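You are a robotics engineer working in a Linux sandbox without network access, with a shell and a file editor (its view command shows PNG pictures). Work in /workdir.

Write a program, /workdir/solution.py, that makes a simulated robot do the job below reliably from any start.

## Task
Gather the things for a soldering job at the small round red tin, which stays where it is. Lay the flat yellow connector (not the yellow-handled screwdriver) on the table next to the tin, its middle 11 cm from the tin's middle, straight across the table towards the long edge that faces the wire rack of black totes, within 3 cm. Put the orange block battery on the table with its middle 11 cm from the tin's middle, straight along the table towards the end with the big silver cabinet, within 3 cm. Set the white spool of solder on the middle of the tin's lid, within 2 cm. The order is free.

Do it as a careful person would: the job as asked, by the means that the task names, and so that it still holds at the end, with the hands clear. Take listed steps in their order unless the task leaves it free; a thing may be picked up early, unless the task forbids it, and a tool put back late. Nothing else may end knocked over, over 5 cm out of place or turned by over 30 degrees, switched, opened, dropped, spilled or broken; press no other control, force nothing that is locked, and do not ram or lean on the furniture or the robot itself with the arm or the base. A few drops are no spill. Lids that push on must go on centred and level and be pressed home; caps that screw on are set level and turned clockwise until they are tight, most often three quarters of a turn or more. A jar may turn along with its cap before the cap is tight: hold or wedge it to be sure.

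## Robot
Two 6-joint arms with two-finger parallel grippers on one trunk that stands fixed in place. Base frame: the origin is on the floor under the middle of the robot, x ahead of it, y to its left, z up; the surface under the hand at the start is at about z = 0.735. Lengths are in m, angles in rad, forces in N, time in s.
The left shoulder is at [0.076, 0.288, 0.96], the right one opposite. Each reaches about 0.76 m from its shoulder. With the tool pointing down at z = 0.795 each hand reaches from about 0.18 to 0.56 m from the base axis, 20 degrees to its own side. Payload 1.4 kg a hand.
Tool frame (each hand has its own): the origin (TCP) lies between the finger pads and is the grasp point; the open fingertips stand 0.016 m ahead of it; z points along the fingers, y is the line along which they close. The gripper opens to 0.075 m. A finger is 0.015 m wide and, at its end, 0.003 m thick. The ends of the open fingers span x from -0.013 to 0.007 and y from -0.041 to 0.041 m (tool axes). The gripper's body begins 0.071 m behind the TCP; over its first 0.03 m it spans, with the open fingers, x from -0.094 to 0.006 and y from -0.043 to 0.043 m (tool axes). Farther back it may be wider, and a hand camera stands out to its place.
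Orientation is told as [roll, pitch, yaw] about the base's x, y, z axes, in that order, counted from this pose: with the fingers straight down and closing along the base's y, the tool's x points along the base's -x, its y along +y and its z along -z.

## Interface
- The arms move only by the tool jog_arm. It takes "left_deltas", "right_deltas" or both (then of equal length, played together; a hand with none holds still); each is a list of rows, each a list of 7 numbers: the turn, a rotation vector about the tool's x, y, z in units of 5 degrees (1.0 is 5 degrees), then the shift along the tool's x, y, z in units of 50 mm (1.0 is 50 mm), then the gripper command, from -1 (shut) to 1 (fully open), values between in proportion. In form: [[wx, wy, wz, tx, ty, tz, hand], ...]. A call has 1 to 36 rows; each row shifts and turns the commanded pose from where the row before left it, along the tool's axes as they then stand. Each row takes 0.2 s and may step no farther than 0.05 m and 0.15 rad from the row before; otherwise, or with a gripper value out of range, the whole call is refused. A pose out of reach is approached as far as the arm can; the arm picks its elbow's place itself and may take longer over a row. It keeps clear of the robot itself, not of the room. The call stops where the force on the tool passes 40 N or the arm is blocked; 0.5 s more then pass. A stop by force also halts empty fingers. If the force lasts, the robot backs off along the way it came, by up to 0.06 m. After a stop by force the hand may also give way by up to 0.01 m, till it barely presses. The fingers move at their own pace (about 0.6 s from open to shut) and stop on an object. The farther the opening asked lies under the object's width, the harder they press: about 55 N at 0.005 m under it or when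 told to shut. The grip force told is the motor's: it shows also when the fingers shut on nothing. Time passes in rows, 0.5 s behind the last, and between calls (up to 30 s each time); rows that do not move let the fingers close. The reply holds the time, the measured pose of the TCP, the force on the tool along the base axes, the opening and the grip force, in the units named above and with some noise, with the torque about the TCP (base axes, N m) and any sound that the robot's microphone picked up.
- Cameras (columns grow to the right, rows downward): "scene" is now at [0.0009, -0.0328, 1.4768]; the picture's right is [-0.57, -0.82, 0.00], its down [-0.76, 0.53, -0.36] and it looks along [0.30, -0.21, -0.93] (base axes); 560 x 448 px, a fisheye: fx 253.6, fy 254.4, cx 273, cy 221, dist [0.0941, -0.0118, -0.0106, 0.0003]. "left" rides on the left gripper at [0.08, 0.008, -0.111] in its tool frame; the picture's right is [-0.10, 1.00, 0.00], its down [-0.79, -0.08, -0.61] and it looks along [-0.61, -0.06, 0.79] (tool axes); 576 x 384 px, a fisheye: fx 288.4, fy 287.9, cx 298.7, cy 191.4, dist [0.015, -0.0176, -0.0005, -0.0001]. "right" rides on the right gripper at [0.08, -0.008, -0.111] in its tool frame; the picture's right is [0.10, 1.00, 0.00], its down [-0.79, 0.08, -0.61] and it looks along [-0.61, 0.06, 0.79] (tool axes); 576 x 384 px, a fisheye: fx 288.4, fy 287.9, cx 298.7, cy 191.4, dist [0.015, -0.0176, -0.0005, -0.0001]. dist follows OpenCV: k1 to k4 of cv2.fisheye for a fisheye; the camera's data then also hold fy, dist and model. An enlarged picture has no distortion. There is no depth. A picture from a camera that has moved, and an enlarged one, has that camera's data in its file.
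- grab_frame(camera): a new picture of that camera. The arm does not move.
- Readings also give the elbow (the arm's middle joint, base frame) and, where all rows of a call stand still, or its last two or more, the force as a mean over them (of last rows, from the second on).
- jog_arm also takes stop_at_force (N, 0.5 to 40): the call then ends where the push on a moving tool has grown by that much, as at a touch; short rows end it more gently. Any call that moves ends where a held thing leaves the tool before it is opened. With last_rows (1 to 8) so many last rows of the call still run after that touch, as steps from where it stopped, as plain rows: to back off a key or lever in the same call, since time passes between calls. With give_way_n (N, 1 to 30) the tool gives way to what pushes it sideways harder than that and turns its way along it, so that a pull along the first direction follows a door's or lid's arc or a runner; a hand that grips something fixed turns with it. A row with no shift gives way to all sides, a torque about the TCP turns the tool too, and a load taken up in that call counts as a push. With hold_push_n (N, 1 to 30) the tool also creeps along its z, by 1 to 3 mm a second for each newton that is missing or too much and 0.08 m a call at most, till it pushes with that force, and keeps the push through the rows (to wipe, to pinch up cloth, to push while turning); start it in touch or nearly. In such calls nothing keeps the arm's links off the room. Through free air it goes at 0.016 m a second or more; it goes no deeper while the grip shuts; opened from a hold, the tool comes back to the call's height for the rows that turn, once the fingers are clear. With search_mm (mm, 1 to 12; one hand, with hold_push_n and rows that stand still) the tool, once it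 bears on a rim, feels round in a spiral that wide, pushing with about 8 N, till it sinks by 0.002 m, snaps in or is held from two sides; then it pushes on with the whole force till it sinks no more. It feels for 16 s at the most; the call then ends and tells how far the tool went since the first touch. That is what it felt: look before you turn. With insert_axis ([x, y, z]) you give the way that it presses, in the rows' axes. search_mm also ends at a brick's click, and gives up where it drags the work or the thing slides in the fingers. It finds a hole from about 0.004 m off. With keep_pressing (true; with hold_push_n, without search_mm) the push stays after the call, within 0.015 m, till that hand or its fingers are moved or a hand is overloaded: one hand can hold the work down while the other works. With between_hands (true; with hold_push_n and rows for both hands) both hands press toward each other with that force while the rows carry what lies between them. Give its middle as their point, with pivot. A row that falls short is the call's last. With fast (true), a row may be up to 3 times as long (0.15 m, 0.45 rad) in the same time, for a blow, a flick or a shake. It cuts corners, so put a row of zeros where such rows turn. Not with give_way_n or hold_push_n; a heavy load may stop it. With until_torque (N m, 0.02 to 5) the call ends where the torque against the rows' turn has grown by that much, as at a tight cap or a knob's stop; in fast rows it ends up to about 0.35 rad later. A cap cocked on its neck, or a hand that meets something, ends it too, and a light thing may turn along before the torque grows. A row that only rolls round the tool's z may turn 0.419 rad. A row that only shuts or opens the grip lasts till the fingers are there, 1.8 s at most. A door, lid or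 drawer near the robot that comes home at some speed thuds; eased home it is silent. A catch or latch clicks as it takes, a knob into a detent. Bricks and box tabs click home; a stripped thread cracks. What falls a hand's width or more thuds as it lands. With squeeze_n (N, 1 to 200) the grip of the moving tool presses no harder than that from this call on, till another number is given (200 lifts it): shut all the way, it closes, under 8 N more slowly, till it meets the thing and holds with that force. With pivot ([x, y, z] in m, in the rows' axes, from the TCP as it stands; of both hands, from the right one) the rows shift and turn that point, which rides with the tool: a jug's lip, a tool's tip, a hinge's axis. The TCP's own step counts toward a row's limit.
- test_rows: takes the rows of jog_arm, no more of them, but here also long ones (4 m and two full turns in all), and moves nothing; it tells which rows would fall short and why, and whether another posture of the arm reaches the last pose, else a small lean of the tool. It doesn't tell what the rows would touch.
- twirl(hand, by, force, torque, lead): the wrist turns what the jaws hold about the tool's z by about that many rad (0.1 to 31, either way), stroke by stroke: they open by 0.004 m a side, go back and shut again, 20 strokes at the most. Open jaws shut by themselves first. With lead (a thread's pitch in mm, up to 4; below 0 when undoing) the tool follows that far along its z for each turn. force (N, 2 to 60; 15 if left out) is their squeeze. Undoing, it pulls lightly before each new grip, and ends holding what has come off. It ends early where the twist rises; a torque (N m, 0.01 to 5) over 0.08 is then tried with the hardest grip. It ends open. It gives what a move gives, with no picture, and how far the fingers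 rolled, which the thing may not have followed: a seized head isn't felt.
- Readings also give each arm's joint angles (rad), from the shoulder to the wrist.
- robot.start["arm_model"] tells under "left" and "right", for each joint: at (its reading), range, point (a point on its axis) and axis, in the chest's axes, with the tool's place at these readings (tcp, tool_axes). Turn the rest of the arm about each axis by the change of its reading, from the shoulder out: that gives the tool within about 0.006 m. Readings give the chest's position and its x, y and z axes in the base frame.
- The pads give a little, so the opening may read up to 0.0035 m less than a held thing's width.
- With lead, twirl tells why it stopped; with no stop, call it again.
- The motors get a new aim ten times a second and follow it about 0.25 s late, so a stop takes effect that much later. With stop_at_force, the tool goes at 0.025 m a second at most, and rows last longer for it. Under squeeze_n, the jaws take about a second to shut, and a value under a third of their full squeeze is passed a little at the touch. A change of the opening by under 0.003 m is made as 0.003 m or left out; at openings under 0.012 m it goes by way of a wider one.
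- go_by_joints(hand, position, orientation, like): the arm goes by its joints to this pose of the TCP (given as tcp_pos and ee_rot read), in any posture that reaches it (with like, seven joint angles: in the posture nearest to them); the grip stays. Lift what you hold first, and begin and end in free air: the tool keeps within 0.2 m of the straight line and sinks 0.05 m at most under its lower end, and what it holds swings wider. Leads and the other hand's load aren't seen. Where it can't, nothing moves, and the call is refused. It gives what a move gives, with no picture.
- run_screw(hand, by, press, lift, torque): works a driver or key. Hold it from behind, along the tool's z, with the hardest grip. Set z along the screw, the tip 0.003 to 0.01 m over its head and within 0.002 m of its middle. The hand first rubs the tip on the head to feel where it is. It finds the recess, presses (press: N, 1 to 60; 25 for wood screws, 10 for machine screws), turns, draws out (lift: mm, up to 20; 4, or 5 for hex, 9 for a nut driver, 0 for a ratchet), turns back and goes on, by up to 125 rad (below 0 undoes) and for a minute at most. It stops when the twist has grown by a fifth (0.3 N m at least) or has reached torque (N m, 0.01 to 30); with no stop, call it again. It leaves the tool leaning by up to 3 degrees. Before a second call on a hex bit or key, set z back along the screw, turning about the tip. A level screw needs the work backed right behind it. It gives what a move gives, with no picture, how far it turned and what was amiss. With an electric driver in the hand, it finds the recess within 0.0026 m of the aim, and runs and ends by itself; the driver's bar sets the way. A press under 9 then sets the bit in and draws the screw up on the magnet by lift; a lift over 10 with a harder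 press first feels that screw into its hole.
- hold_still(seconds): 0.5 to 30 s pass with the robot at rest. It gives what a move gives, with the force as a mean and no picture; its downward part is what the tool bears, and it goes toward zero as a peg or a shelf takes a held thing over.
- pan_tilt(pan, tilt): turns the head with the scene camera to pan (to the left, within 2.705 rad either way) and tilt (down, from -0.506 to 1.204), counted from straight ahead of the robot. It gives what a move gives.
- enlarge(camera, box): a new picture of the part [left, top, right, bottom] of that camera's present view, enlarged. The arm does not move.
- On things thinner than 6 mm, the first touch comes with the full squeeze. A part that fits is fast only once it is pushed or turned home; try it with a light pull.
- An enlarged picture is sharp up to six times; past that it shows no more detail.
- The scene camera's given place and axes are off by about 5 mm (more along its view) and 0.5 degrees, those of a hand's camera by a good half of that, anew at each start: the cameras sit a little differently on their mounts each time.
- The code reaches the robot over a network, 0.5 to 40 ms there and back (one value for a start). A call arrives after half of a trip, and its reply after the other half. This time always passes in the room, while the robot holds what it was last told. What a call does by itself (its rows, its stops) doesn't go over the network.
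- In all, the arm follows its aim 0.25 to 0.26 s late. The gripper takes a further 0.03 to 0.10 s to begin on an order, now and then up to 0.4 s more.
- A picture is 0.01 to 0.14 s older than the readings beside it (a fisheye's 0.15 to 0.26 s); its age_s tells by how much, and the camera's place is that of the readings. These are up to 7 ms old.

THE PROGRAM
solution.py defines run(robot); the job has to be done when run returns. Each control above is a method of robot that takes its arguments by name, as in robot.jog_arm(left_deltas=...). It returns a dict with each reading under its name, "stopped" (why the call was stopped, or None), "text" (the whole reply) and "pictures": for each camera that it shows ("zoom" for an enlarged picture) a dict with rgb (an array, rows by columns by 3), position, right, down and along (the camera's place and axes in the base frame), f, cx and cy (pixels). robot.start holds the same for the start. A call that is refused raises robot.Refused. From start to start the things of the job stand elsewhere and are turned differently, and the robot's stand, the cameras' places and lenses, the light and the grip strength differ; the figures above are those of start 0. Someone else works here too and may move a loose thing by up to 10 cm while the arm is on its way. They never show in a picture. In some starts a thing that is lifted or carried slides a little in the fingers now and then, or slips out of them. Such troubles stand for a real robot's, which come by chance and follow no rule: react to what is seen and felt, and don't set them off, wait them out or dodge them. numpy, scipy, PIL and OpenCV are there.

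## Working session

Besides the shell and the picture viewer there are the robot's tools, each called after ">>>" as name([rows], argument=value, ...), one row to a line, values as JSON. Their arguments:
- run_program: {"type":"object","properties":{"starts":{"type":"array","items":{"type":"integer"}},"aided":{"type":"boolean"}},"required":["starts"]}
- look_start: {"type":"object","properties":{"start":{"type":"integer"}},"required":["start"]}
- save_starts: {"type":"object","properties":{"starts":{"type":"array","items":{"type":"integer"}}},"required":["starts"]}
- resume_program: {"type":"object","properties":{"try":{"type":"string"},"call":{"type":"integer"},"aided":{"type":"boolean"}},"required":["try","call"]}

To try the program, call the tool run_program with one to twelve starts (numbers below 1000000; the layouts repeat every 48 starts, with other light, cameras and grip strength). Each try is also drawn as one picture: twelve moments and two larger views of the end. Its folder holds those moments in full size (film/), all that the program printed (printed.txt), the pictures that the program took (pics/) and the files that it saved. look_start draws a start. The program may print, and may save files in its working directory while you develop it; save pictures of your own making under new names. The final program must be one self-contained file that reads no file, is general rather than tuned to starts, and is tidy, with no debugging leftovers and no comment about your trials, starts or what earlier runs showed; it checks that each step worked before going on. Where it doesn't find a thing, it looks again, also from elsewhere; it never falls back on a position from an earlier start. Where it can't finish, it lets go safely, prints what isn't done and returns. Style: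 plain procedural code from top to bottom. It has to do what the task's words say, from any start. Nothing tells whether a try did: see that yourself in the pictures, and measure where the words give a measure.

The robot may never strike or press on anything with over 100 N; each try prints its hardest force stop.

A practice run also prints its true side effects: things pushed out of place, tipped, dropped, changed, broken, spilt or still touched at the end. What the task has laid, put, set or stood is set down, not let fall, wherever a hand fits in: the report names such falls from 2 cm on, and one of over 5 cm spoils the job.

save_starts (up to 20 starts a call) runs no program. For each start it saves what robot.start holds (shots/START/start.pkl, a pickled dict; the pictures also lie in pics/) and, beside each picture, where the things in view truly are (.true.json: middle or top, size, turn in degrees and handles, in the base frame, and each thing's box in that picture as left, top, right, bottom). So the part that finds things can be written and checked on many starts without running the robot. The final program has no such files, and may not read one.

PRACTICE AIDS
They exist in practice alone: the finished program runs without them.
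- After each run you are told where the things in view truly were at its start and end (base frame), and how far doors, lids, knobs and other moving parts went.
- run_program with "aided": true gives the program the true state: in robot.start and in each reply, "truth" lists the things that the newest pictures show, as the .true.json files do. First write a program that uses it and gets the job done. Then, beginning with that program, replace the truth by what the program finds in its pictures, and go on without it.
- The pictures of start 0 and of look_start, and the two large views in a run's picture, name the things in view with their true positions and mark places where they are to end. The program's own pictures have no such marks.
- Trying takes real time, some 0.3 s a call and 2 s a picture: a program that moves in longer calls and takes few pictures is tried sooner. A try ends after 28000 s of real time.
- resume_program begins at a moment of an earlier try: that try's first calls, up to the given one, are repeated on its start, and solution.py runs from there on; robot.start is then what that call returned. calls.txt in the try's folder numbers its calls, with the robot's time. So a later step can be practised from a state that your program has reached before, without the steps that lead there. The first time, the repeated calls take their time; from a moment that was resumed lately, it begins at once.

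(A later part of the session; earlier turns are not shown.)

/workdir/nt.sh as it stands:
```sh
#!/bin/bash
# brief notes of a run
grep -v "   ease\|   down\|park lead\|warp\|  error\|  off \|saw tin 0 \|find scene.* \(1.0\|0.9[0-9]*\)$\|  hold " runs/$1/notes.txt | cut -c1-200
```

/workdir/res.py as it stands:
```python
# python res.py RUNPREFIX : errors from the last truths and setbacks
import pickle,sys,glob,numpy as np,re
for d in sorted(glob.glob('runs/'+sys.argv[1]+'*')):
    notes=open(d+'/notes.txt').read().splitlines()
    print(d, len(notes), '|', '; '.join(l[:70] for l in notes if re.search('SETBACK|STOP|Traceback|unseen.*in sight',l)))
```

>>> run_program(starts=[225,196,202,206,220,200,201,203,204,207,208,209])

```text
start 225: the program ran to its end; ended at 400 s after 262 calls; force stops 0; side effects: none; picture: runs/045_start225/film.png
truly, at the start (base frame, m): thermocouple connector middle [0.226, -0.03, 0.746], turned 76.0 degrees; work table top [0.41, 0.15, 0.735], turned 90.0 degrees; block battery middle [0.623, -0.089, 0.759], turned 148.0 degrees; solder spool middle [0.636, 0.242, 0.75], turned 69.0 degrees; flux tin lid middle [0.59, 0.05, 0.788], turned 90.0 degrees; screwdriver middle [0.361, 0.353, 0.747], turned 20.0 degrees; motor connector middle [0.475, 0.264, 0.745], turned 90.0 degrees; usb plug middle [0.342, -0.16, 0.738], turned 100.0 degrees; stepper motor middle [0.37, 0.005, 0.764], turned 100.0 degrees; power adapter middle [0.395, -0.102, 0.749], turned -120.0 degrees; carton lid middle [0.376, 0.502, 0.77], turned to -0.0 degrees (shut 0.0, open 150.0); small carton middle [0.362, 0.502, 0.753], turned 90.0 degrees; flux tin middle [0.59, 0.05, 0.763], turned 90.0 degrees; data plug middle [0.474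, -0.285, 0.739], turned 90.0 degrees; motor cable middle [0.419, 0.615, 0.813]; motor cable middle [0.431, 0.613, 0.798]
truly, at the end (base frame, m): thermocouple connector middle [0.48, 0.045, 0.746], turned 23.0 degrees; work table top [0.41, 0.15, 0.735], turned 90.0 degrees; block battery middle [0.601, 0.159, 0.759], turned 178.0 degrees; solder spool middle [0.597, 0.044, 0.81], turned 68.0 degrees; flux tin lid middle [0.59, 0.05, 0.788], turned 90.0 degrees; blower rotor middle [0.775, -0.492, 1.144], turned to 0.0 degrees (shut 0.0, open 360.0)
truly, parts that move: carton lid turns from 0 (shut) to 150 (open) degrees: -0 at the start, -0 to -0 on the way, -0 at the end; blower rotor turns from 0 (shut) to 360 (open) degrees: 0 at the start, 0 to 0 on the way, 0 at the end; laptop lid turns from 0 (shut) to 135 (open) degrees: 107 at the start, 107 to 107 on the way, 107 at the end
Setback: stopped in row 4 (left hand): the held thing left the tool; the commanded pose is now the measured one.
The connector, the battery and the spool are in place.

start 196: the program ran to its end; ended at 345 s after 214 calls; force stops 0; side effects: none; picture: runs/045_start196/film.png
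truly, at the start (base frame, m): thermocouple connector middle [0.72, -0.038, 0.746], turned -104.0 degrees; work table top [0.59, -0.2, 0.735], turned -90.0 degrees; block battery middle [0.378, 0.054, 0.759], turned -69.0 degrees; solder spool middle [0.31, -0.133, 0.75], turned -164.0 degrees; flux tin lid middle [0.41, -0.1, 0.788], turned -90.0 degrees; flux tin middle [0.41, -0.1, 0.763], turned -90.0 degrees; rubber grommet middle [0.379, 0.275, 0.738], turned -90.0 degrees; motor connector middle [0.525, -0.314, 0.745], turned -90.0 degrees; splice connector middle [0.325, 0.32, 0.74], turned -70.0 degrees; data plug middle [0.526, 0.235, 0.739], turned -90.0 degrees; usb cable middle [0.461, 0.325, 0.737]; power adapter middle [0.606, 0.052, 0.749], turned 60.0 degrees; stepper motor middle [0.63, -0.055, 0.764], turned -80.0 degrees; usb plug middle [0.658, 0.11, 0.738], turned -80.0 degrees; laptop lid middle [0.408, 0.467, 0.871], turned to 107.0 degrees (shut 0.0, open 135.0); blower rotor middle [0.225, 0.442, 1.144], turned to 0.0 degrees (shut 0.0, open 360.0)
truly, at the end (base frame, m): thermocouple connector middle [0.525, -0.097, 0.746], turned -20.0 degrees; work table top [0.59, -0.2, 0.735], turned -90.0 degrees; block battery middle [0.414, -0.209, 0.759], turned -70.0 degrees; solder spool middle [0.413, -0.1, 0.81], turned -166.0 degrees; flux tin lid middle [0.41, -0.1, 0.788], turned -90.0 degrees; blower rotor middle [0.225, 0.442, 1.144], turned to 0.0 degrees (shut 0.0, open 360.0)
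truly, parts that move: laptop lid turns from 0 (shut) to 135 (open) degrees: 107 at the start, 107 to 107 on the way, 107 at the end; blower rotor turns from 0 (shut) to 360 (open) degrees: 0 at the start, 0 to 0 on the way, 0 at the end; carton lid turns from 0 (shut) to 150 (open) degrees: -0 at the start, -0 to -0 on the way, -0 at the end
The connector, the battery and the spool are in place.

start 202: the program ran to its end; ended at 354 s after 220 calls; force stops 0; side effects: none; picture: runs/045_start202/film.png
truly, at the start (base frame, m): thermocouple connector middle [0.714, -0.014, 0.746], turned -104.0 degrees; work table top [0.59, -0.15, 0.735], turned -90.0 degrees; block battery middle [0.372, 0.121, 0.759], turned -66.0 degrees; solder spool middle [0.252, -0.073, 0.75], turned 20.0 degrees; flux tin lid middle [0.41, -0.05, 0.788], turned -90.0 degrees; flux tin middle [0.41, -0.05, 0.763], turned -90.0 degrees; motor connector middle [0.525, -0.264, 0.745], turned -90.0 degrees; rubber grommet middle [0.379, 0.325, 0.738], turned -90.0 degrees; splice connector middle [0.325, 0.37, 0.74], turned -70.0 degrees; data plug middle [0.526, 0.285, 0.739], turned -90.0 degrees; power adapter middle [0.606, 0.102, 0.749], turned 60.0 degrees; usb cable middle [0.461, 0.375, 0.737]; stepper motor middle [0.63, -0.005, 0.764], turned -80.0 degrees; usb plug middle [0.658, 0.16, 0.738], turned -80.0 degrees; screwdriver middle [0.639, -0.353, 0.747], turned -160.0 degrees; laptop lid middle [0.408, 0.517, 0.871], turned to 107.0 degrees (shut 0.0, open 135.0)
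truly, at the end (base frame, m): thermocouple connector middle [0.533, -0.053, 0.746], turned -20.0 degrees; work table top [0.59, -0.15, 0.735], turned -90.0 degrees; block battery middle [0.415, -0.16, 0.759], turned -71.0 degrees; solder spool middle [0.411, -0.049, 0.81], turned 14.0 degrees; flux tin lid middle [0.41, -0.05, 0.788], turned -90.0 degrees
truly, parts that move: laptop lid turns from 0 (shut) to 135 (open) degrees: 107 at the start, 107 to 107 on the way, 107 at the end; blower rotor turns from 0 (shut) to 360 (open) degrees: 0 at the start, 0 to 0 on the way, 0 at the end; carton lid turns from 0 (shut) to 150 (open) degrees: -0 at the start, -0 to -0 on the way, -0 at the end
The connector, the battery and the spool are in place.

start 206: the program ran to its end; ended at 427 s after 257 calls; force stops 0; side effects: none; picture: runs/045_start206/film.png
truly, at the start (base frame, m): thermocouple connector middle [0.707, 0.011, 0.746], turned -104.0 degrees; work table top [0.59, -0.15, 0.735], turned -90.0 degrees; block battery middle [0.363, 0.144, 0.759], turned 168.0 degrees; solder spool middle [0.297, -0.246, 0.75], turned -11.0 degrees; flux tin lid middle [0.41, -0.05, 0.788], turned -90.0 degrees; flux tin middle [0.41, -0.05, 0.763], turned -90.0 degrees; motor connector middle [0.525, -0.264, 0.745], turned -90.0 degrees; rubber grommet middle [0.379, 0.325, 0.738], turned -90.0 degrees; splice connector middle [0.325, 0.37, 0.74], turned -70.0 degrees; data plug middle [0.526, 0.285, 0.739], turned -90.0 degrees; power adapter middle [0.606, 0.102, 0.749], turned 60.0 degrees; stepper motor middle [0.63, -0.005, 0.764], turned -80.0 degrees; usb cable middle [0.461, 0.375, 0.737]; screwdriver middle [0.639, -0.353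, 0.747], turned -160.0 degrees; blower rotor middle [0.225, 0.492, 1.144], turned to 0.0 degrees (shut 0.0, open 360.0); usb plug middle [0.658, 0.16, 0.738], turned -80.0 degrees
truly, at the end (base frame, m): thermocouple connector middle [0.521, -0.056, 0.746], turned -151.0 degrees; work table top [0.59, -0.15, 0.735], turned -90.0 degrees; block battery middle [0.412, -0.16, 0.759], turned 140.0 degrees; solder spool middle [0.415, -0.048, 0.81], turned -17.0 degrees; flux tin lid middle [0.41, -0.05, 0.788], turned -90.0 degrees
truly, parts that move: blower rotor turns from 0 (shut) to 360 (open) degrees: 0 at the start, 0 to 0 on the way, 0 at the end; carton lid turns from 0 (shut) to 150 (open) degrees: -0 at the start, -0 to -0 on the way, -0 at the end; laptop lid turns from 0 (shut) to 135 (open) degrees: 107 at the start, 107 to 107 on the way, 107 at the end
Setback: stopped in row 4 (right hand): the held thing left the tool; the commanded pose is now the measured one.
The connector, the battery and the spool are in place.

start 220: the program ran to its end; ended at 346 s after 216 calls; force stops 0; side effects: none; picture: runs/045_start220/film.png
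truly, at the start (base frame, m): thermocouple connector middle [0.712, -0.041, 0.746], turned -104.0 degrees; work table top [0.59, -0.2, 0.735], turned -90.0 degrees; block battery middle [0.494, 0.051, 0.759], turned 32.0 degrees; solder spool middle [0.274, -0.194, 0.75], turned 74.0 degrees; flux tin lid middle [0.41, -0.1, 0.788], turned -90.0 degrees; laptop lid middle [0.408, 0.467, 0.871], turned to 107.1 degrees (shut 0.0, open 135.0); blower rotor middle [0.225, 0.442, 1.144], turned to 0.0 degrees (shut 0.0, open 360.0); blower stand middle [0.187, 0.489, 0.948], turned -90.0 degrees; splice connector middle [0.325, 0.32, 0.74], turned -70.0 degrees; flux tin middle [0.41, -0.1, 0.763], turned -90.0 degrees; inline regulator middle [0.097, 0.567, 0.863], turned -90.0 degrees; rubber grommet middle [0.379, 0.275, 0.738], turned -90.0 degrees; usb cable middle [0.461, 0.325, 0.737]; usb plug middle [0.416, 0.594, 0.738], turned 80.0 degrees; motor connector middle [0.525, -0.314, 0.745], turned -90.0 degrees; regulator lead middle [0.097, 0.567, 0.75]
truly, at the end (base frame, m): thermocouple connector middle [0.521, -0.097, 0.746], turned -73.0 degrees; work table top [0.59, -0.2, 0.735], turned -90.0 degrees; block battery middle [0.417, -0.21, 0.759], turned 31.0 degrees; solder spool middle [0.412, -0.098, 0.81], turned 66.0 degrees; flux tin lid middle [0.41, -0.1, 0.788], turned -90.0 degrees; blower rotor middle [0.225, 0.442, 1.144], turned to 0.0 degrees (shut 0.0, open 360.0)
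truly, parts that move: laptop lid turns from 0 (shut) to 135 (open) degrees: 107.1 at the start, 107.1 to 107.1 on the way, 107.1 at the end; blower rotor turns from 0 (shut) to 360 (open) degrees: 0 at the start, 0 to 0 on the way, 0 at the end; carton lid turns from 0 (shut) to 150 (open) degrees: -0 at the start, -0 to -0 on the way, -0 at the end
The connector, the battery and the spool are in place.

start 200: the program ran to its end; ended at 345 s after 222 calls; force stops 0; side effects: none; picture: runs/045_start200/film.png
truly, at the start (base frame, m): thermocouple connector middle [0.515, 0.613, 0.746], turned -59.0 degrees; work table top [0.594, 0.311, 0.735], turned -45.0 degrees; block battery middle [0.366, 0.345, 0.759], turned -73.0 degrees; solder spool middle [0.441, 0.082, 0.75], turned 79.0 degrees; flux tin lid middle [0.396, 0.255, 0.788], turned -45.0 degrees; laptop lid middle [-0.006, 0.654, 0.871], turned to 107.0 degrees (shut 0.0, open 135.0); usb cable middle [0.131, 0.591, 0.737]; data plug middle [0.241, 0.574, 0.739], turned -45.0 degrees; blower rotor middle [-0.118, 0.507, 1.144], turned to 0.0 degrees (shut 0.0, open 360.0); flux tin middle [0.396, 0.255, 0.763], turned -45.0 degrees; laptop middle [0.109, 0.758, 0.744], turned -48.0 degrees; power adapter middle [0.426, 0.501, 0.749], turned 105.0 degrees; usb plug middle [0.422, 0.579, 0.738], turned -35.0 degrees; blower stand middle [-0.178, 0.513, 0.948], turned -45.0 degrees; usb plug middle [-0.091, 0.749, 0.738], turned 125.0 degrees; laptop power button middle [-0.066, 0.802, 0.754], slid to -0.0 (shut 0.0, open 0.002)
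truly, at the end (base frame, m): thermocouple connector middle [0.476, 0.335, 0.746], turned -64.0 degrees; work table top [0.594, 0.311, 0.735], turned -45.0 degrees; block battery middle [0.474, 0.177, 0.759], turned -70.0 degrees; solder spool middle [0.398, 0.255, 0.81], turned 79.0 degrees; flux tin lid middle [0.396, 0.255, 0.788], turned -45.0 degrees
truly, parts that move: laptop lid turns from 0 (shut) to 135 (open) degrees: 107 at the start, 107 to 107 on the way, 107 at the end; blower rotor turns from 0 (shut) to 360 (open) degrees: 0 at the start, 0 to 0 on the way, 0 at the end; laptop power button slides from 0 (shut) to 2 (open) mm: -0 at the start, -0 to -0 on the way, -0 at the end; carton lid turns from 0 (shut) to 150 (open) degrees: -0 at the start, -0 to -0 on the way, -0 at the end
The connector, the battery and the spool are in place.

start 201: the program ran to its end; ended at 337 s after 212 calls; force stops 0; side effects: none; picture: runs/045_start201/film.png
truly, at the start (base frame, m): thermocouple connector middle [0.529, 0.553, 0.746], turned -59.0 degrees; work table top [0.559, 0.276, 0.735], turned -45.0 degrees; block battery middle [0.294, 0.252, 0.759], turned -137.0 degrees; solder spool middle [0.362, 0.03, 0.75], turned 154.0 degrees; flux tin lid middle [0.361, 0.219, 0.788], turned -45.0 degrees; laptop lid middle [-0.042, 0.618, 0.871], turned to 107.0 degrees (shut 0.0, open 135.0); data plug middle [0.206, 0.538, 0.739], turned -45.0 degrees; usb cable middle [0.096, 0.555, 0.737]; flux tin middle [0.361, 0.219, 0.763], turned -45.0 degrees; laptop middle [0.074, 0.722, 0.744], turned -48.0 degrees; usb plug middle [0.387, 0.543, 0.738], turned -35.0 degrees; power adapter middle [0.391, 0.465, 0.749],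 turned 105.0 degrees; blower rotor middle [-0.153, 0.472, 1.144], turned to 0.0 degrees (shut 0.0, open 360.0); motor connector middle [0.593, 0.149, 0.745], turned -45.0 degrees; blower stand middle [-0.214, 0.478, 0.948], turned -45.0 degrees; usb plug middle [-0.126, 0.714, 0.738], turned 125.0 degrees
truly, at the end (base frame, m): thermocouple connector middle [0.439, 0.301, 0.746], turned -59.0 degrees; work table top [0.559, 0.276, 0.735], turned -45.0 degrees; block battery middle [0.436, 0.142, 0.759], turned -140.0 degrees; solder spool middle [0.364, 0.218, 0.81], turned 155.0 degrees; flux tin lid middle [0.361, 0.219, 0.788], turned -45.0 degrees
truly, parts that move: laptop lid turns from 0 (shut) to 135 (open) degrees: 107 at the start, 107 to 107 on the way, 107 at the end; blower rotor turns from 0 (shut) to 360 (open) degrees: 0 at the start, 0 to 0 on the way, 0 at the end; carton lid turns from 0 (shut) to 150 (open) degrees: -0 at the start, -0 to -0 on the way, -0 at the end
The connector, the battery and the spool are in place.

start 203: the program ran to its end; ended at 346 s after 210 calls; force stops 0; side effects: none; picture: runs/045_start203/film.png
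truly, at the start (base frame, m): thermocouple connector middle [0.464, 0.654, 0.746], turned -59.0 degrees; work table top [0.523, 0.382, 0.735], turned -45.0 degrees; block battery middle [0.224, 0.422, 0.759], turned 68.0 degrees; solder spool middle [0.25, 0.101, 0.75], turned -80.0 degrees; flux tin lid middle [0.325, 0.325, 0.788], turned -45.0 degrees; data plug middle [0.17, 0.644, 0.739], turned -45.0 degrees; usb cable middle [0.06, 0.661, 0.737]; power adapter middle [0.356, 0.571, 0.749], turned 105.0 degrees; usb plug middle [0.351, 0.649, 0.738], turned -35.0 degrees; rubber grommet middle [0.038, 0.568, 0.738], turned -45.0 degrees; laptop lid middle [-0.077, 0.724, 0.871], turned to 107.0 degrees (shut 0.0, open 135.0); laptop middle [0.038, 0.828, 0.744], turned -48.0 degrees; stepper motor middle [0.449, 0.513, 0.764], turned -35.0 degrees; flux tin middle [0.325, 0.325, 0.763], turned -45.0 degrees; motor connector middle [0.558, 0.255, 0.745], turned -45.0 degrees; blower rotor middle [-0.189, 0.578, 1.144], turned to 0.0 degrees (shut 0.0, open 360.0)
truly, at the end (base frame, m): thermocouple connector middle [0.403, 0.414, 0.746], turned -57.0 degrees; work table top [0.523, 0.382, 0.735], turned -45.0 degrees; block battery middle [0.401, 0.249, 0.759], turned 50.0 degrees; solder spool middle [0.328, 0.324, 0.81], turned -69.0 degrees; flux tin lid middle [0.325, 0.325, 0.788], turned -45.0 degrees
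truly, parts that move: laptop lid turns from 0 (shut) to 135 (open) degrees: 107 at the start, 107 to 107 on the way, 107 at the end; blower rotor turns from 0 (shut) to 360 (open) degrees: 0 at the start, 0 to 0 on the way, 0 at the end; carton lid turns from 0 (shut) to 150 (open) degrees: -0 at the start, -0 to -0 on the way, -0 at the end
The connector, the battery and the spool are in place.

start 204: the program ran to its end; ended at 347 s after 216 calls; force stops 0; side effects: none; picture: runs/045_start204/film.png
truly, at the start (base frame, m): thermocouple connector middle [0.715, 0.004, 0.746], turned -104.0 degrees; work table top [0.59, -0.15, 0.735], turned -90.0 degrees; block battery middle [0.527, 0.039, 0.759], turned 162.0 degrees; solder spool middle [0.279, -0.077, 0.75], turned 9.0 degrees; flux tin lid middle [0.41, -0.05, 0.788], turned -90.0 degrees; flux tin middle [0.41, -0.05, 0.763], turned -90.0 degrees; motor connector middle [0.525, -0.264, 0.745], turned -90.0 degrees; rubber grommet middle [0.379, 0.325, 0.738], turned -90.0 degrees; splice connector middle [0.325, 0.37, 0.74], turned -70.0 degrees; stepper motor middle [0.63, -0.005, 0.764], turned -80.0 degrees; screwdriver middle [0.639, -0.353, 0.747], turned -160.0 degrees; data plug middle [0.526, 0.285, 0.739], turned -90.0 degrees; power adapter middle [0.606, 0.102, 0.749], turned 60.0 degrees; usb cable middle [0.461, 0.375, 0.737]; blower rotor middle [0.225, 0.492, 1.144], turned to 0.0 degrees (shut 0.0, open 360.0)
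truly, at the end (base frame, m): thermocouple connector middle [0.52, -0.054, 0.746], turned -162.0 degrees; work table top [0.59, -0.15, 0.735], turned -90.0 degrees; block battery middle [0.411, -0.158, 0.759], turned 150.0 degrees; solder spool middle [0.413, -0.05, 0.81], turned 10.0 degrees; flux tin lid middle [0.41, -0.05, 0.788], turned -90.0 degrees
truly, parts that move: blower rotor turns from 0 (shut) to 360 (open) degrees: 0 at the start, 0 to 0 on the way, 0 at the end; carton lid turns from 0 (shut) to 150 (open) degrees: -0 at the start, -0 to -0 on the way, -0 at the end
The connector, the battery and the spool are in place.

start 207: the program ran to its end; ended at 363 s after 225 calls; force stops 0; side effects: none; picture: runs/045_start207/film.png
truly, at the start (base frame, m): thermocouple connector middle [0.745, 0.104, 0.746], turned -104.0 degrees; work table top [0.59, -0.15, 0.735], turned -90.0 degrees; block battery middle [0.424, 0.095, 0.759], turned -173.0 degrees; solder spool middle [0.4, -0.224, 0.75], turned 159.0 degrees; flux tin lid middle [0.41, -0.05, 0.788], turned -90.0 degrees; flux tin middle [0.41, -0.05, 0.763], turned -90.0 degrees; motor connector middle [0.525, -0.264, 0.745], turned -90.0 degrees; rubber grommet middle [0.379, 0.325, 0.738], turned -90.0 degrees; splice connector middle [0.325, 0.37, 0.74], turned -70.0 degrees; data plug middle [0.526, 0.285, 0.739], turned -90.0 degrees; power adapter middle [0.606, 0.102, 0.749], turned 60.0 degrees; stepper motor middle [0.63, -0.005, 0.764], turned -80.0 degrees; usb cable middle [0.461, 0.375, 0.737]
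truly, at the end (base frame, m): thermocouple connector middle [0.52, -0.054, 0.746], turned -165.0 degrees; work table top [0.59, -0.15, 0.735], turned -90.0 degrees; block battery middle [0.413, -0.159, 0.759], turned -110.0 degrees; solder spool middle [0.412, -0.047, 0.81], turned 161.0 degrees; flux tin lid middle [0.41, -0.05, 0.788], turned -90.0 degrees
truly, parts that move: blower rotor turns from 0 (shut) to 360 (open) degrees: 0 at the start, 0 to 0 on the way, 0 at the end; laptop lid turns from 0 (shut) to 135 (open) degrees: 107 at the start, 107 to 107 on the way, 107 at the end; carton lid turns from 0 (shut) to 150 (open) degrees: -0 at the start, -0 to -0 on the way, -0 at the end
The connector, the battery and the spool are in place.

start 208: the program ran to its end; ended at 336 s after 222 calls; force stops 0; side effects: none; picture: runs/045_start208/film.png
truly, at the start (base frame, m): thermocouple connector middle [0.545, 0.54, 0.746], turned -59.0 degrees; work table top [0.559, 0.276, 0.735], turned -45.0 degrees; block battery middle [0.235, 0.269, 0.759], turned 73.0 degrees; solder spool middle [0.421, -0.037, 0.75], turned 24.0 degrees; flux tin lid middle [0.361, 0.219, 0.788], turned -45.0 degrees; power adapter middle [0.391, 0.465, 0.749], turned 105.0 degrees; data plug middle [0.206, 0.538, 0.739], turned -45.0 degrees; flux tin middle [0.361, 0.219, 0.763], turned -45.0 degrees; rubber grommet middle [0.073, 0.462, 0.738], turned -45.0 degrees; usb plug middle [0.387, 0.543, 0.738], turned -35.0 degrees; stepper motor middle [0.484, 0.407, 0.764], turned -35.0 degrees; usb cable middle [0.096, 0.555, 0.737]; laptop lid middle [-0.042, 0.618, 0.871], turned to 107.0 degrees (shut 0.0, open 135.0); motor connector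 middle [0.593, 0.149, 0.745], turned -45.0 degrees; laptop middle [0.074, 0.722, 0.744], turned -48.0 degrees
truly, at the end (base frame, m): thermocouple connector middle [0.447, 0.306, 0.746], turned -59.0 degrees; work table top [0.559, 0.276, 0.735], turned -45.0 degrees; block battery middle [0.432, 0.143, 0.759], turned 59.0 degrees; solder spool middle [0.362, 0.219, 0.81], turned 22.0 degrees; flux tin lid middle [0.361, 0.219, 0.788], turned -45.0 degrees
truly, parts that move: laptop lid turns from 0 (shut) to 135 (open) degrees: 107 at the start, 107 to 107 on the way, 107 at the end; carton lid turns from 0 (shut) to 150 (open) degrees: -0 at the start, -0 to -0 on the way, -0 at the end
The connector, the battery and the spool are in place.

start 209: the program ran to its end; ended at 435 s after 277 calls; force stops 1, the hardest at 40 N; side effects: none; picture: runs/045_start209/film.png
truly, at the start (base frame, m): thermocouple connector middle [0.723, -0.004, 0.746], turned -104.0 degrees; work table top [0.59, -0.2, 0.735], turned -90.0 degrees; block battery middle [0.536, 0.095, 0.759], turned 3.0 degrees; solder spool middle [0.287, -0.318, 0.75], turned -158.0 degrees; flux tin lid middle [0.41, -0.1, 0.788], turned -90.0 degrees; flux tin middle [0.41, -0.1, 0.763], turned -90.0 degrees; motor connector middle [0.525, -0.314, 0.745], turned -90.0 degrees; rubber grommet middle [0.379, 0.275, 0.738], turned -90.0 degrees; splice connector middle [0.325, 0.32, 0.74], turned -70.0 degrees; data plug middle [0.526, 0.235, 0.739], turned -90.0 degrees; usb cable middle [0.461, 0.325, 0.737]; power adapter middle [0.606, 0.052, 0.749], turned 60.0 degrees; stepper motor middle [0.63, -0.055, 0.764], turned -80.0 degrees; laptop lid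 middle [0.408, 0.467, 0.871], turned to 107.0 degrees (shut 0.0, open 135.0); screwdriver middle [0.639, -0.403, 0.747], turned -160.0 degrees
truly, at the end (base frame, m): thermocouple connector middle [0.525, -0.108, 0.746], turned -152.0 degrees; work table top [0.59, -0.2, 0.735], turned -90.0 degrees; block battery middle [0.415, -0.211, 0.759], turned 10.0 degrees; solder spool middle [0.413, -0.1, 0.81], turned -150.0 degrees; flux tin lid middle [0.41, -0.1, 0.788], turned -90.0 degrees; blower rotor middle [0.225, 0.442, 1.144], turned to 0.0 degrees (shut 0.0, open 360.0)
truly, parts that move: laptop lid turns from 0 (shut) to 135 (open) degrees: 107 at the start, 107 to 107 on the way, 107 at the end; blower rotor turns from 0 (shut) to 360 (open) degrees: 0 at the start, 0 to 0 on the way, 0 at the end; carton lid turns from 0 (shut) to 150 (open) degrees: -0 at the start, -0 to -0 on the way, -0 at the end
Setback: stopped in row 1 (left hand): the force on the tool passed its limit at 40 N (the readings are from after the stop); the commanded pose is now the measured one.
The connector, the battery and the spool are in place.
```

```bash
cd /workdir; python res.py 045; ./nt.sh 045_start209 | head -80
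```

```text
runs/045_start196 259 | 
runs/045_start200 264 | 
runs/045_start201 260 | 
runs/045_start202 264 | 
runs/045_start203 249 | 
runs/045_start204 253 | 
runs/045_start206 289 | [181] STOP right stopped in row 4 (right hand): the held thing left th; [182] SETBACK stopped in row 4 (right hand): the held thing left the t
runs/045_start207 278 | 
runs/045_start208 254 | 
runs/045_start209 304 | [127] STOP left stopped in row 1 (left hand): the force on the tool pa; [128] SETBACK stopped in row 1 (left hand): the force on the tool pass
runs/045_start220 256 | 
runs/045_start225 301 | [186] STOP left stopped in row 4 (left hand): the held thing left the ; [187] SETBACK stopped in row 4 (left hand): the held thing left the to
[20] rack 0.0 [np.int64(5847), np.int64(0)]
[46] plan connector left cost 10.5 (place 0.8) [694.2   5.8 756.1] head -8 tilt 52 bank -14 pad [-21.4  -2.3   9. ] open 59 gaps [16.4 11.9  8.3] spare 6 -> [506.8 -74.5 760.6] head -54 tilt 48 bank -
[46] plan battery right cost 0.7 (place 0.0) [531.2  99.2 762.9] head 6 tilt 46 bank 0 pad [0. 0. 2.] open 45 gaps [93.  32.3 34.7] spare 37 -> [ 405.4 -209.5  762.9] head 10 tilt 46 bank 0
[50]   saw battery (0.99, 'colour', array([ 2.3,  4.5, -5.1, -1.2, -0.7,  0.7, -0.3, -0.9, -0.9]))
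[50] plan battery right cost 1.0 (place 0.0) [530.9  98.4 763.1] head 5 tilt 45 bank 0 pad [0. 0. 2.] open 45 gaps [93.5 32.5 38.5] spare 37 -> [ 405.4 -209.5  763.1] head 10 tilt 45 bank 0
[53]   saw battery (0.99, 'colour', array([ 1.6, -0.5, -0. , -0.2,  0.1, -0.1, -0.3,  1.1,  0.1]))
[58]   saw battery (0.98, 'colour', array([ 0.8, -1.2,  0.3, -0.2,  0.2,  0. , -0. ,  0.6, -0.3]))
[62]   lowered [-0.1 -0.  -1.2] height 13.272077938642157 spare 38.19012521037274 [-4.7 -5.5  0.5]
[63]   grip 0.016 55.5
[66]   held at [533.1  96.2 779.8] yaw -175   0.87
[66]   placing 0.05 [ 406.3 -209.2  761.6] head 9 tilt 46 bank -1
[70]   saw tin (1.0, 'colour', array([-1.5, -0.1,  5.2,  1.1, -0.1,  0.2,  0. ,  0. ,  0. ]))
[72]   held at [ 409.2 -209.6  820.1] yaw -170   0.9
[72]   placing 0.01 [ 406.4 -208.9  761.7] head 9 tilt 46 bank -0
[87]   touch [ 3.1  1.1 -0.7]
[110] plan connector left cost 10.0 (place 0.8) [694.3   5.8 756.1] head -8 tilt 52 bank -14 pad [-21.4  -2.3   9. ] open 59 gaps [17.4  9.5  8.3] spare 6 -> [506.8 -74.5 760.6] head -54 tilt 49 bank 
[113]   saw connector (0.98, 'colour', array([ -1. ,   7.5, -11.2,   1.5,   4.2,   0.8,   0.2,  -1.3,   1.8]))
[113] plan connector left cost 8.0 (place 0.8) [699.8   3.  756. ] head -6 tilt 53 bank -14 pad [-16.1  -1.7   8.9] open 57 gaps [15.7 12.7  8.2] spare 9 -> [509.9 -78.9 760.1] head -54 tilt 49 bank -
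[116]   saw connector (0.99, 'colour', array([ 2.9,  6.2, -7.9,  0.4,  0.3,  0.1, -0.4, -0.1,  0.3]))
[122]   saw connector (0.92, 'colour', array([-1.6,  0.4, -2.6, -0.4, -2. , -0. ,  0.2, -0.4,  0. ]))
[126]   lowered [ 0.4 -1.2 -3.2] height -5.551115123125783e-14 spare 3.0033750077164134 [-6.6  2.9  4.4]
[127] STOP left stopped in row 1 (left hand): the force on the tool passed its limit at 40 N (the readings are from after the stop); the commanded pose is now the measured one [ 6.8 -3.  -1. ] [ -6.6 
[128] SETBACK stopped in row 1 (left hand): the force on the tool passed its limit at 40 N (the readings are from after the stop); the commanded pose is now the measured one
[168] plan connector left cost 13.3 (place 1.1) [697.4   3.2 756.1] head -8 tilt 56 bank -14 pad [-22.2  -0.    9.5] open 54 gaps [14.6 11.9  0. ] spare 10 -> [508.8 -72.2 760.6] head -60 tilt 52 bank
[171]   saw connector (0.97, 'colour', array([  0.2,   8.5, -12.1,   1.6,   4.3,   1.2,  -0. ,  -1.8,   1.9]))
[171] plan connector left cost 10.7 (place 0.8) [697.4   0.6 755.8] head -6 tilt 51 bank -14 pad [-22.2  -0.    8.5] open 54 gaps [17.7 14.5 11.6] spare 7 -> [504.7 -75.  760.3] head -50 tilt 47 bank 
[174]   saw connector (1.0, 'colour', array([ 1.5,  4.8, -7.3, -0.1,  0.2,  0.2,  0.2, -0.7,  0.4]))
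[174] plan connector left cost 10.7 (place 0.8) [697.6  -0.3 755.8] head -6 tilt 51 bank -14 pad [-22.2   0.    8.5] open 54 gaps [18.2 14.2 11.6] spare 6 -> [504.7 -75.  760.3] head -50 tilt 47 bank 
[179]   saw connector (1.0, 'colour', array([ 0.8,  0.4,  0.8, -0.2,  0.2,  0. , -0.2, -0.1,  0.1]))
[181]   lowered [ 1.7 -1.1  0. ] height -1.214306433183765e-14 spare 7.176410514640241 [-9.3  4.6  2.2]
[182]   grip 0.0252 55.0
[185]   held at [724.6  -3.6 764.1] yaw -5   0.72
[185]   placing 0.86 [508.  -72.5 760.1] head -61 tilt 48 bank 2
[188]   saw tin (0.99, 'colour', array([ 2.6,  6.7,  0.9,  1. , -1. , -1.2,  0. ,  0. ,  0. ]))
[190]   held at [527.7 -89.8 828.1] yaw -60   0.67
[190]   placing 0.37 [506.8 -70.8 760.5] head -61 tilt 48 bank 2
[208]   touch [ 2.9 -2.4 -2.5]
[231] plan spool right cost 1.8 (place 0.8) [ 287.  -315.8  755.5] head -50 tilt 0 bank 0 pad [ 0.  0. -2.] open 75 gaps [44.8 19.4 78.5] spare 274 -> [410.3 -95.1 814.5] head -49 tilt 0 bank 0
[234]   saw spool (1.0, 'colour', array([ 2.5,  0.4, -3.1,  0.1, -1.4, -0.1, -0.3,  0.3,  0.8]))
[235]   saw tin (1.0, 'colour', array([ 2.2, -0.3, -5.5,  1.2, -1.9,  1. ,  0. ,  0. ,  0. ]))
[235]   both 1.0 [ 3.6  0.6 -2.9  0.7 -1.5  1.1  1.   1.7  1.4]
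[235] plan spool right cost 1.9 (place 0.8) [ 288.  -314.1  755.5] head -50 tilt 0 bank 0 pad [ 0.  0. -2.] open 75 gaps [45.8 19.7 78.5] spare 271 -> [410.4 -95.1 814.5] head -50 tilt 0 bank 0
[238]   saw spool (1.0, 'colour', array([ 0.1,  0.5,  0.5, -0.6, -0.2, -0.1,  0. ,  0.1,  0.4]))
[242]   saw spool (0.85, 'edges', array([ 0.3,  0.4,  0.6,  0.3,  0.3,  0. , -0.1, -0.1, -0.2]))
[242]   saw spool (0.85, 'edges', array([ 0.3,  0.4,  0.6,  0.3,  0.3,  0. , -0.1, -0.1, -0.2]))
[244]   lowered [-0.6  0.1  0.5] height 4.4999999999999485 spare 271.0459015912502 [-0.3  0.3  1.8]
[245]   grip 0.0552 54.4
[248]   held at [ 285.  -316.1  784.8] yaw 2   0.6
[248]   placing 0.85 [409.3 -95.3 814.7] head -41 tilt -0 bank 0
[251]   saw tin (0.98, 'colour', array([-1.1, -1.6, -0.3, -0.7, -0. ,  0.4,  0. ,  0. ,  0. ]))
[253]   held at [ 411.  -103.3  852.1] yaw 10   0.83
[253]   placing 0.78 [409.7 -95.2 814.6] head -41 tilt -0 bank 0
[267]   touch [1.8 0.9 1.7]
```

```bash
cd /workdir; grep -n "battery\|touch\|SETBACK\|STOP" runs/038_start191/notes.txt | grep -v "   ease\|  off \|  hold " | cut -c1-220 | head -70
```

```text
5:[26] find scene battery [504.7  96.9 759. ] yaw 14  1.0
12:[40] plan battery left cost 0.9 (place 0.1) [503.2 103.  766.1] head -76 tilt 21 bank 0 pad [0. 0. 2.] open 54 gaps [70.4 53.7 82.7] spare 76 -> [407.7 -91.8 766.1] head -70 tilt 21 bank 0
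13:[43]   saw battery (0.99, 'colour', array([-0.7,  5.2,  5.3,  1.7, -4.5,  0.3,  0.7, -1.3, -2.7]))
17:[44] plan battery left cost 1.1 (place 0.1) [501.4 102.1 766.1] head -81 tilt 21 bank 0 pad [0. 0. 2.] open 54 gaps [71.7 52.2 82.7] spare 52 -> [408.8 -91.5 766.1] head -80 tilt 21 bank 0
20:[48]   saw battery (1.0, 'colour', array([ 0.4, -0.8, -2.7,  0.3, -0.1, -0. ,  0.1,  0.2,  0.1]))
31:[56]   saw battery (1.0, 'colour', array([ 1. ,  0.8, -0.9,  1.2,  0. ,  0.1, -0.2, -0.2, -0.5]))
81:[80]   touch [ 0.7 -0.3  8. ]
84:[91] find scene battery [ 414.  -135.5  743.5] yaw 100 LYING 0.82
91:[104] plan battery right cost 5.6 (place 1.8) [ 408.5 -120.   758. ] head -70 tilt 42 bank 0 pad [ 1.5 12.   8.7] open 57 gaps [16.2 51.2 40.7] spare 105 -> [ 407.3 -111.2  776.4] head -90 tilt -45 bank 10
92:[108]   saw battery (0.63, 'edges', array([ 5.6,  7.3, -3.4,  0.8,  1.6,  0.6, -2.4, -0.9,  1.3]))
93:[108]   saw battery (0.63, 'edges', array([ 5.6,  7.3, -3.4,  0.8,  1.6,  0.6, -2.4, -0.9,  1.3]))
95:[108] plan battery right cost 5.4 (place 1.7) [ 405.8 -121.   758. ] head -69 tilt 42 bank -0 pad [ 1.5 12.   8.7] open 57 gaps [22.  49.4 40.7] spare 120 -> [ 407.3 -111.2  776.4] head -90 tilt -45 bank 10
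98:[112]   saw battery (0.75, 'edges', array([-1.8, -0.4, -2.9, -0.3, -0.5, -0.1,  0.4,  0.1, -0.3]))
99:[112]   saw battery (0.75, 'edges', array([-1.8, -0.4, -2.9, -0.3, -0.5, -0.1,  0.4,  0.1, -0.3]))
105:[116]   saw battery (0.74, 'edges', array([-2.9,  3.4,  2.7, -0.5,  0.1,  0.1,  0.6, -0.7, -0.7]))
106:[116]   saw battery (0.74, 'edges', array([-2.9,  3.4,  2.7, -0.5,  0.1,  0.1,  0.6, -0.7, -0.7]))
153:[138]   touch [-0.   1.5  7. ]
156:[149] find scene battery [421.8 -61.6 743.5] yaw 90 LYING 0.88
163:[162] plan battery left cost 9.3 (place 3.3) [421.9 -44.7 758.8] head -90 tilt 36 bank -0 pad [-0.  12.   9.6] open 54 gaps [ 7.6  6.3 55.9] spare 106 -> [ 396.8 -102.4  777.1] head -160 tilt -51 bank 0
167:[165] SETBACK there is no room to grip the connector
170:[174] find scene battery [421.5 -61.1 743.5] yaw 90 LYING 0.88
177:[187] plan battery left cost 9.6 (place 3.3) [421.6 -44.1 758.8] head -90 tilt 36 bank 0 pad [-0.  12.   9.6] open 54 gaps [ 7.6  5.8 55.9] spare 107 -> [ 396.3 -102.6  777.1] head -160 tilt -51 bank -0
178:[191]   saw battery (0.59, 'edges', array([ 2.9, -1.5,  3.1, -0.7, -1.7, -0. , -1.1,  0.2,  1.9]))
179:[191]   saw battery (0.81, 'edges', array([ 0.5,  5.3,  1.2, -2.1, -2.4, -0.2, -1.6, -1.4,  1.7]))
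183:[192] plan battery left cost 9.1 (place 3.4) [422.8 -47.  758.8] head -88 tilt 36 bank -0 pad [ 0.  12.   9.6] open 54 gaps [ 7.6  7.2 55.9] spare 83 -> [ 396.3 -102.6  777.1] head -160 tilt -51 bank 0
186:[196]   saw battery (0.66, 'colour', array([ 0.5, -0.8, -2.4,  0.1, -0. ,  0.1, -0.1,  0.1, -0.2]))
187:[196]   saw battery (1.0, 'colour', array([ 0.4, -1.2, -2.9,  0. ,  0.1,  0. , -0.4,  0.2, -0.2]))
195:[201]   saw battery
196:[201]   unseen battery hidden
238:[223]   touch [-0.5  1.7  5.3]
241:[234] find scene battery [404.5 -97.3 759. ] yaw 117  1.0
272:[267] SETBACK the connector is not in the fingers
275:[276] find scene battery [404.6 -97.3 759. ] yaw 117  1.0
376:[331]   touch [ 1.8 -1.7 -0.7]
378:[341] find scene battery [404.7 -97.2 759. ] yaw 117  1.0
392:[354] STOPPED there is no safe way to move the connector
```

```bash
cd /workdir; for r in 045_start206 045_start225; do echo $r; ./nt.sh $r | grep -B14 -A12 "SETBACK" | cut -c1-190; done; grep -h "  touch" runs/04[45]*/notes.txt | awk '{print}' | cut -c1-50 | tr '\n' ';'
```

```text
045_start206
[125]   placing 0.42 [503.6 -32.1 763.3] head -60 tilt 52 bank -4
[141]   touch [-0.8  0.3 -3.3]
[164] plan spool right cost 1.6 (place 0.6) [ 290.  -247.   755.5] head 30 tilt 0 bank 0 pad [ 0.  0. -2.] open 75 gaps [37.8 58.  78.5] spare 255 -> [401.1 -51.  814.5] head 31 tilt 0 bank 
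[167]   saw spool (1.0, 'colour', array([-2.4, -0.2, -1.7, -0.9, -1.7, -0.1,  0.8, -0. ,  0.5]))
[168]   saw tin (0.99, 'colour', array([-0.9,  0.8, -2.5, -1.5, -1.3,  1. ,  0. ,  0. ,  0. ]))
[168]   both 0.99 [-2.3  0.9 -1.4 -1.6 -1.2  0.8 -0.1 -0.3  0.1]
[168] plan spool right cost 1.6 (place 0.6) [ 290.  -247.3  755.5] head 30 tilt 0 bank 0 pad [ 0.  0. -2.] open 75 gaps [37.7 58.2 78.5] spare 250 -> [401.1 -51.  814.5] head 31 tilt 0 bank 
[171]   saw spool (1.0, 'colour', array([-0.3,  0.7, -0.9,  0.3, -0.8, -0.1,  0.5,  0.3,  0.7]))
[172]   saw tin
[176]   saw spool (0.89, 'colour', array([ 1. ,  0.3, -0.1, -0.4,  0.7, -0. , -0.2, -0.1,  0.1]))
[177]   saw tin
[179]   lowered [ 0.8  0.6 -0.1] height 4.4999999999999485 spare 250.30758888245535 [0.3 0.5 1.3]
[180]   grip 0.0548 50.5
[181] STOP right stopped in row 4 (right hand): the held thing left the tool; the commanded pose is now the measured one [-3.5  1.  -0.9] [2.2 0.4 1.6]
[182] SETBACK stopped in row 4 (right hand): the held thing left the tool; the commanded pose is now the measured one
[205] plan spool left cost 2.0 (place 0.7) [ 288.1 -238.9  752.6] head -60 tilt 30 bank 0 pad [ 0.  0. -2.] open 75 gaps [61.4 68.4 63.7] spare 32 -> [401.1 -42.9 811.6] head -61 tilt 30 ban
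[209]   saw spool (0.99, 'colour', array([-10.3,  -1.4,  -4.7,  -2.7,   0. ,  -1. ,   2.5,   0.1,   0.7]))
[209] plan spool left cost 2.3 (place 0.7) [ 290.5 -238.6  752.2] head -60 tilt 33 bank 0 pad [ 0.  0. -2.] open 75 gaps [66.  66.  56.4] spare 30 -> [401.1 -42.7 811.2] head -61 tilt 33 ban
[213]   saw spool (1.0, 'colour', array([ 2.2,  1.4,  1.8,  0.3, -0.6,  0.1, -0.8, -0.4, -0.4]))
[218]   saw spool (1.0, 'colour', array([ 1.5,  0.5, -0.1,  0. , -0.1,  0. , -0.4, -0.1, -0. ]))
[220]   lowered [-0.1  0.7  3.2] height 1.0502135733558848 spare 30.20587159703647 [-0.7  1.4  1.3]
[221]   grip 0.0554 50.7
[224]   held at [ 287.1 -232.7  759.6] yaw 1   0.4
[224]   placing 0.6 [400.7 -42.1 814.4] head -62 tilt 33 bank 0
[227]   saw tin (0.81, 'colour', array([-4.6, -1.9,  4. ,  0. , -0.5,  0.1,  0. ,  0. ,  0. ]))
[227]   saw tin (0.99, 'colour', array([-4.4, -2. ,  4. ,  0.1, -0.5, -0.1,  0. ,  0. ,  0. ]))
[229]   held at [394.3 -47.4 844.5] yaw 1   0.4
045_start225
[170]   both 0.99 [-5.3  7.   2.5  0.7 -3.3 -1.7 -0.5  1.1 -0.7]
[170] plan spool left cost 2.4 (place 0.7) [625.1 249.3 752.2] head -20 tilt 33 bank 0 pad [ 0.  0. -2.] open 75 gaps [34.  27.6 56.4] spare 41 -> [579.2  57.1 811.2] head -22 tilt 33 bank 0
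[173]   saw spool (1.0, 'colour', array([-0.4,  0.5,  1.3, -0.1, -1. ,  0.1, -0.1, -0.4, -0.7]))
[174]   saw tin (1.0, 'colour', array([1.5, 0. , 1.8, 0.5, 0.5, 0.1, 0. , 0. , 0. ]))
[174]   both 1.0 [ 0.   0.1  2.3  0.5 -0.2  0.4  0.4 -0.6 -0.1]
[178]   saw spool (0.81, 'edges', array([ 1.7, -1.4, -0.1,  0.1,  0.9, -0.1, -0.2,  0.4,  0.4]))
[178]   saw spool (0.81, 'edges', array([ 1.7, -1.4, -0.1,  0.1,  0.9, -0.1, -0.2,  0.4,  0.4]))
[179]   saw tin (1.0, 'colour', array([ 0.5, -1.5,  1.5,  0.6,  0.8, -0.1,  0. ,  0. ,  0. ]))
[179]   both 0.81 [ 1.4 -1.9 -0.1  0.2  0.8 -0.3 -0.4 -0.   0.1]
[181]   lowered [-0.8 -1.2  1.5] height 1.0502135733558848 spare 45.92910010357076 [-1.   0.1  1.9]
[182]   grip 0.0563 56.9
[185]   held at [622.9 244.6 761.9] yaw 0   0.52
[185]   placing 0.72 [574.   58.8 812.1] head -20 tilt 37 bank 2
[186] STOP left stopped in row 4 (left hand): the held thing left the tool; the commanded pose is now the measured one [ 1.5 -0.4 -2.7] [ -39.  -188.9   29. ]
[187] SETBACK stopped in row 4 (left hand): the held thing left the tool; the commanded pose is now the measured one
[209] plan spool left cost 3.0 (place 0.8) [613.7 246.1 752.6] head -50 tilt 30 bank 0 pad [ 0.  0. -2.] open 75 gaps [64.7 28.1 63.7] spare 37 -> [580.9  59.2 811.6] head -43 tilt 30 bank 0
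[212]   saw spool (0.99, 'colour', array([-4.1,  4.3,  0.9, -0.4, -4. ,  0.1, -0.1, -1.7, -0.4]))
[213]   saw tin (1.0, 'colour', array([-3. ,  4.7, -1.4,  0.1, -3. , -1.3,  0. ,  0. ,  0. ]))
[213]   both 0.99 [-2.4 10.2  2.7  0.1 -3.5 -2.  -0.5  3.2 -0.5]
[213] plan spool left cost 3.4 (place 0.7) [612.9 249.6 751.8] head -50 tilt 36 bank 0 pad [ 0.  0. -2.] open 75 gaps [55.9 34.9 48.9] spare 41 -> [580.5  59.4 810.8] head -43 tilt 36 bank 0
[216]   saw spool (1.0, 'colour', array([-0.4, -1.7,  1. , -0.4, -1.1,  0. ,  0.2,  0.3, -0.3]))
[217]   saw tin (1.0, 'colour', array([-0.7, -6.4,  2.5,  1.3, -0.3,  0.6,  0. ,  0. ,  0. ]))
[217]   both 0.99 [-1.6 -5.9  1.9  1.  -0.8  0.7 -0.6 -3.2  0.6]
[221]   saw spool (1.0, 'colour', array([-0.3, -0.6, -0.9, -1.2, -0.4, -0. ,  0.1,  0.1,  0.2]))
[222]   saw tin (1.0, 'colour', array([-0.4, -2.2,  0.4,  0.4,  0.5, -0. ,  0. ,  0. ,  0. ]))
[222]   both 1.0 [-1.1  1.  -0.1 -0.2 -0.1  0.1  0.4  0.6  0.2]
[224]   lowered [2.3 0.6 1.9] height 0.9287797799931719 spare 35.56602300995992 [-1.1  0.3  1.1]
[81]   touch [ 2.6  1.8 -2.3];[150]   touch [ 0.5  0.9 -9.2];[210]   touch [0.4 0.1 3. ];[81]   touch [ 1.3 -0.2 -2.1];[184]   touch [ 1.5 -0.2 -3.4];[250]   touch [0.1 0.7 0.1];[87]   touch [ 1.3  1.  -1.8];[151]   touch [ 2.5 -0.2 11.2];[218]   touch [ 0.3  0.8 -8.2];[80]   touch [ 0.6 -0.3  0. ];[145]   touch [ 2.   0.7 -6.7];[246]   touch [-0.6  2.1 -4.7];[82]   touch [ 0.3  1.  -0.1];[142]   touch [0.2 0.6 3.2];[204]   touch [1.3 0.3 2.4];[86]   touch [ 1.1 -0.7 -1.4];[148]   touch [0.7 0.1 0. ];[212]   touch [0.6 1.1 0.1];[78]   touch [ 1.4 -0.2 -0.3];[142]   touch [-1.7  0.5 -0.8];[202]   touch [ 1.4 -0.1  2.6];[85]   touch [ 0.4 -0.8 -1.1];[148]   touch [ 3.9  1.3 -0.4];[210]   touch [ 0.2 -0.4  1.5];[76]   touch [ 1.1  0.2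 -0.8];[139]   touch [-2.4 -1.2  1. ];[201]   touch [1.8 0.3 1.6];[81]   touch [ 0.8 -0.7  3.8];[145]   touch [ 1.6 -2.  -1.2];[206]   touch [0.2 0.9 2.5];[80]   touch [ 1.1 -3.   5.2];[141]   touch [-0.8  0.3 -3.3];[247]   touch [ 1.8 -1.2 -0.4];[87]   touch [ 1.2  1.4 -1.8];[153]   touch [ 1.1 -1.1 -2.4];[215]   touch [1.2 1.1 1.2];[85]   touch [ 3.8  0.4 -1.4];[151]   touch [-1.7 -0.4  0.2];[212]   touch [ 1.4 -0.8  0.8];[87]   touch [ 3.1  1.1 -0.7];[208]   touch [ 2.9 -2.4 -2.5];[267]   touch [1.8 0.9 1.7];[84]   touch [ 3.1  0.5 -2.1];[143]   touch [-0.1 -0.6 -2.6];[206]   touch [1.3 1.4 1.1];[81]   touch [ 4.9 -0.8  2.4];[142]   touch [-1.  -1.5  1. ];[252]   touch [ 4.8 -1.3  1.6];
```

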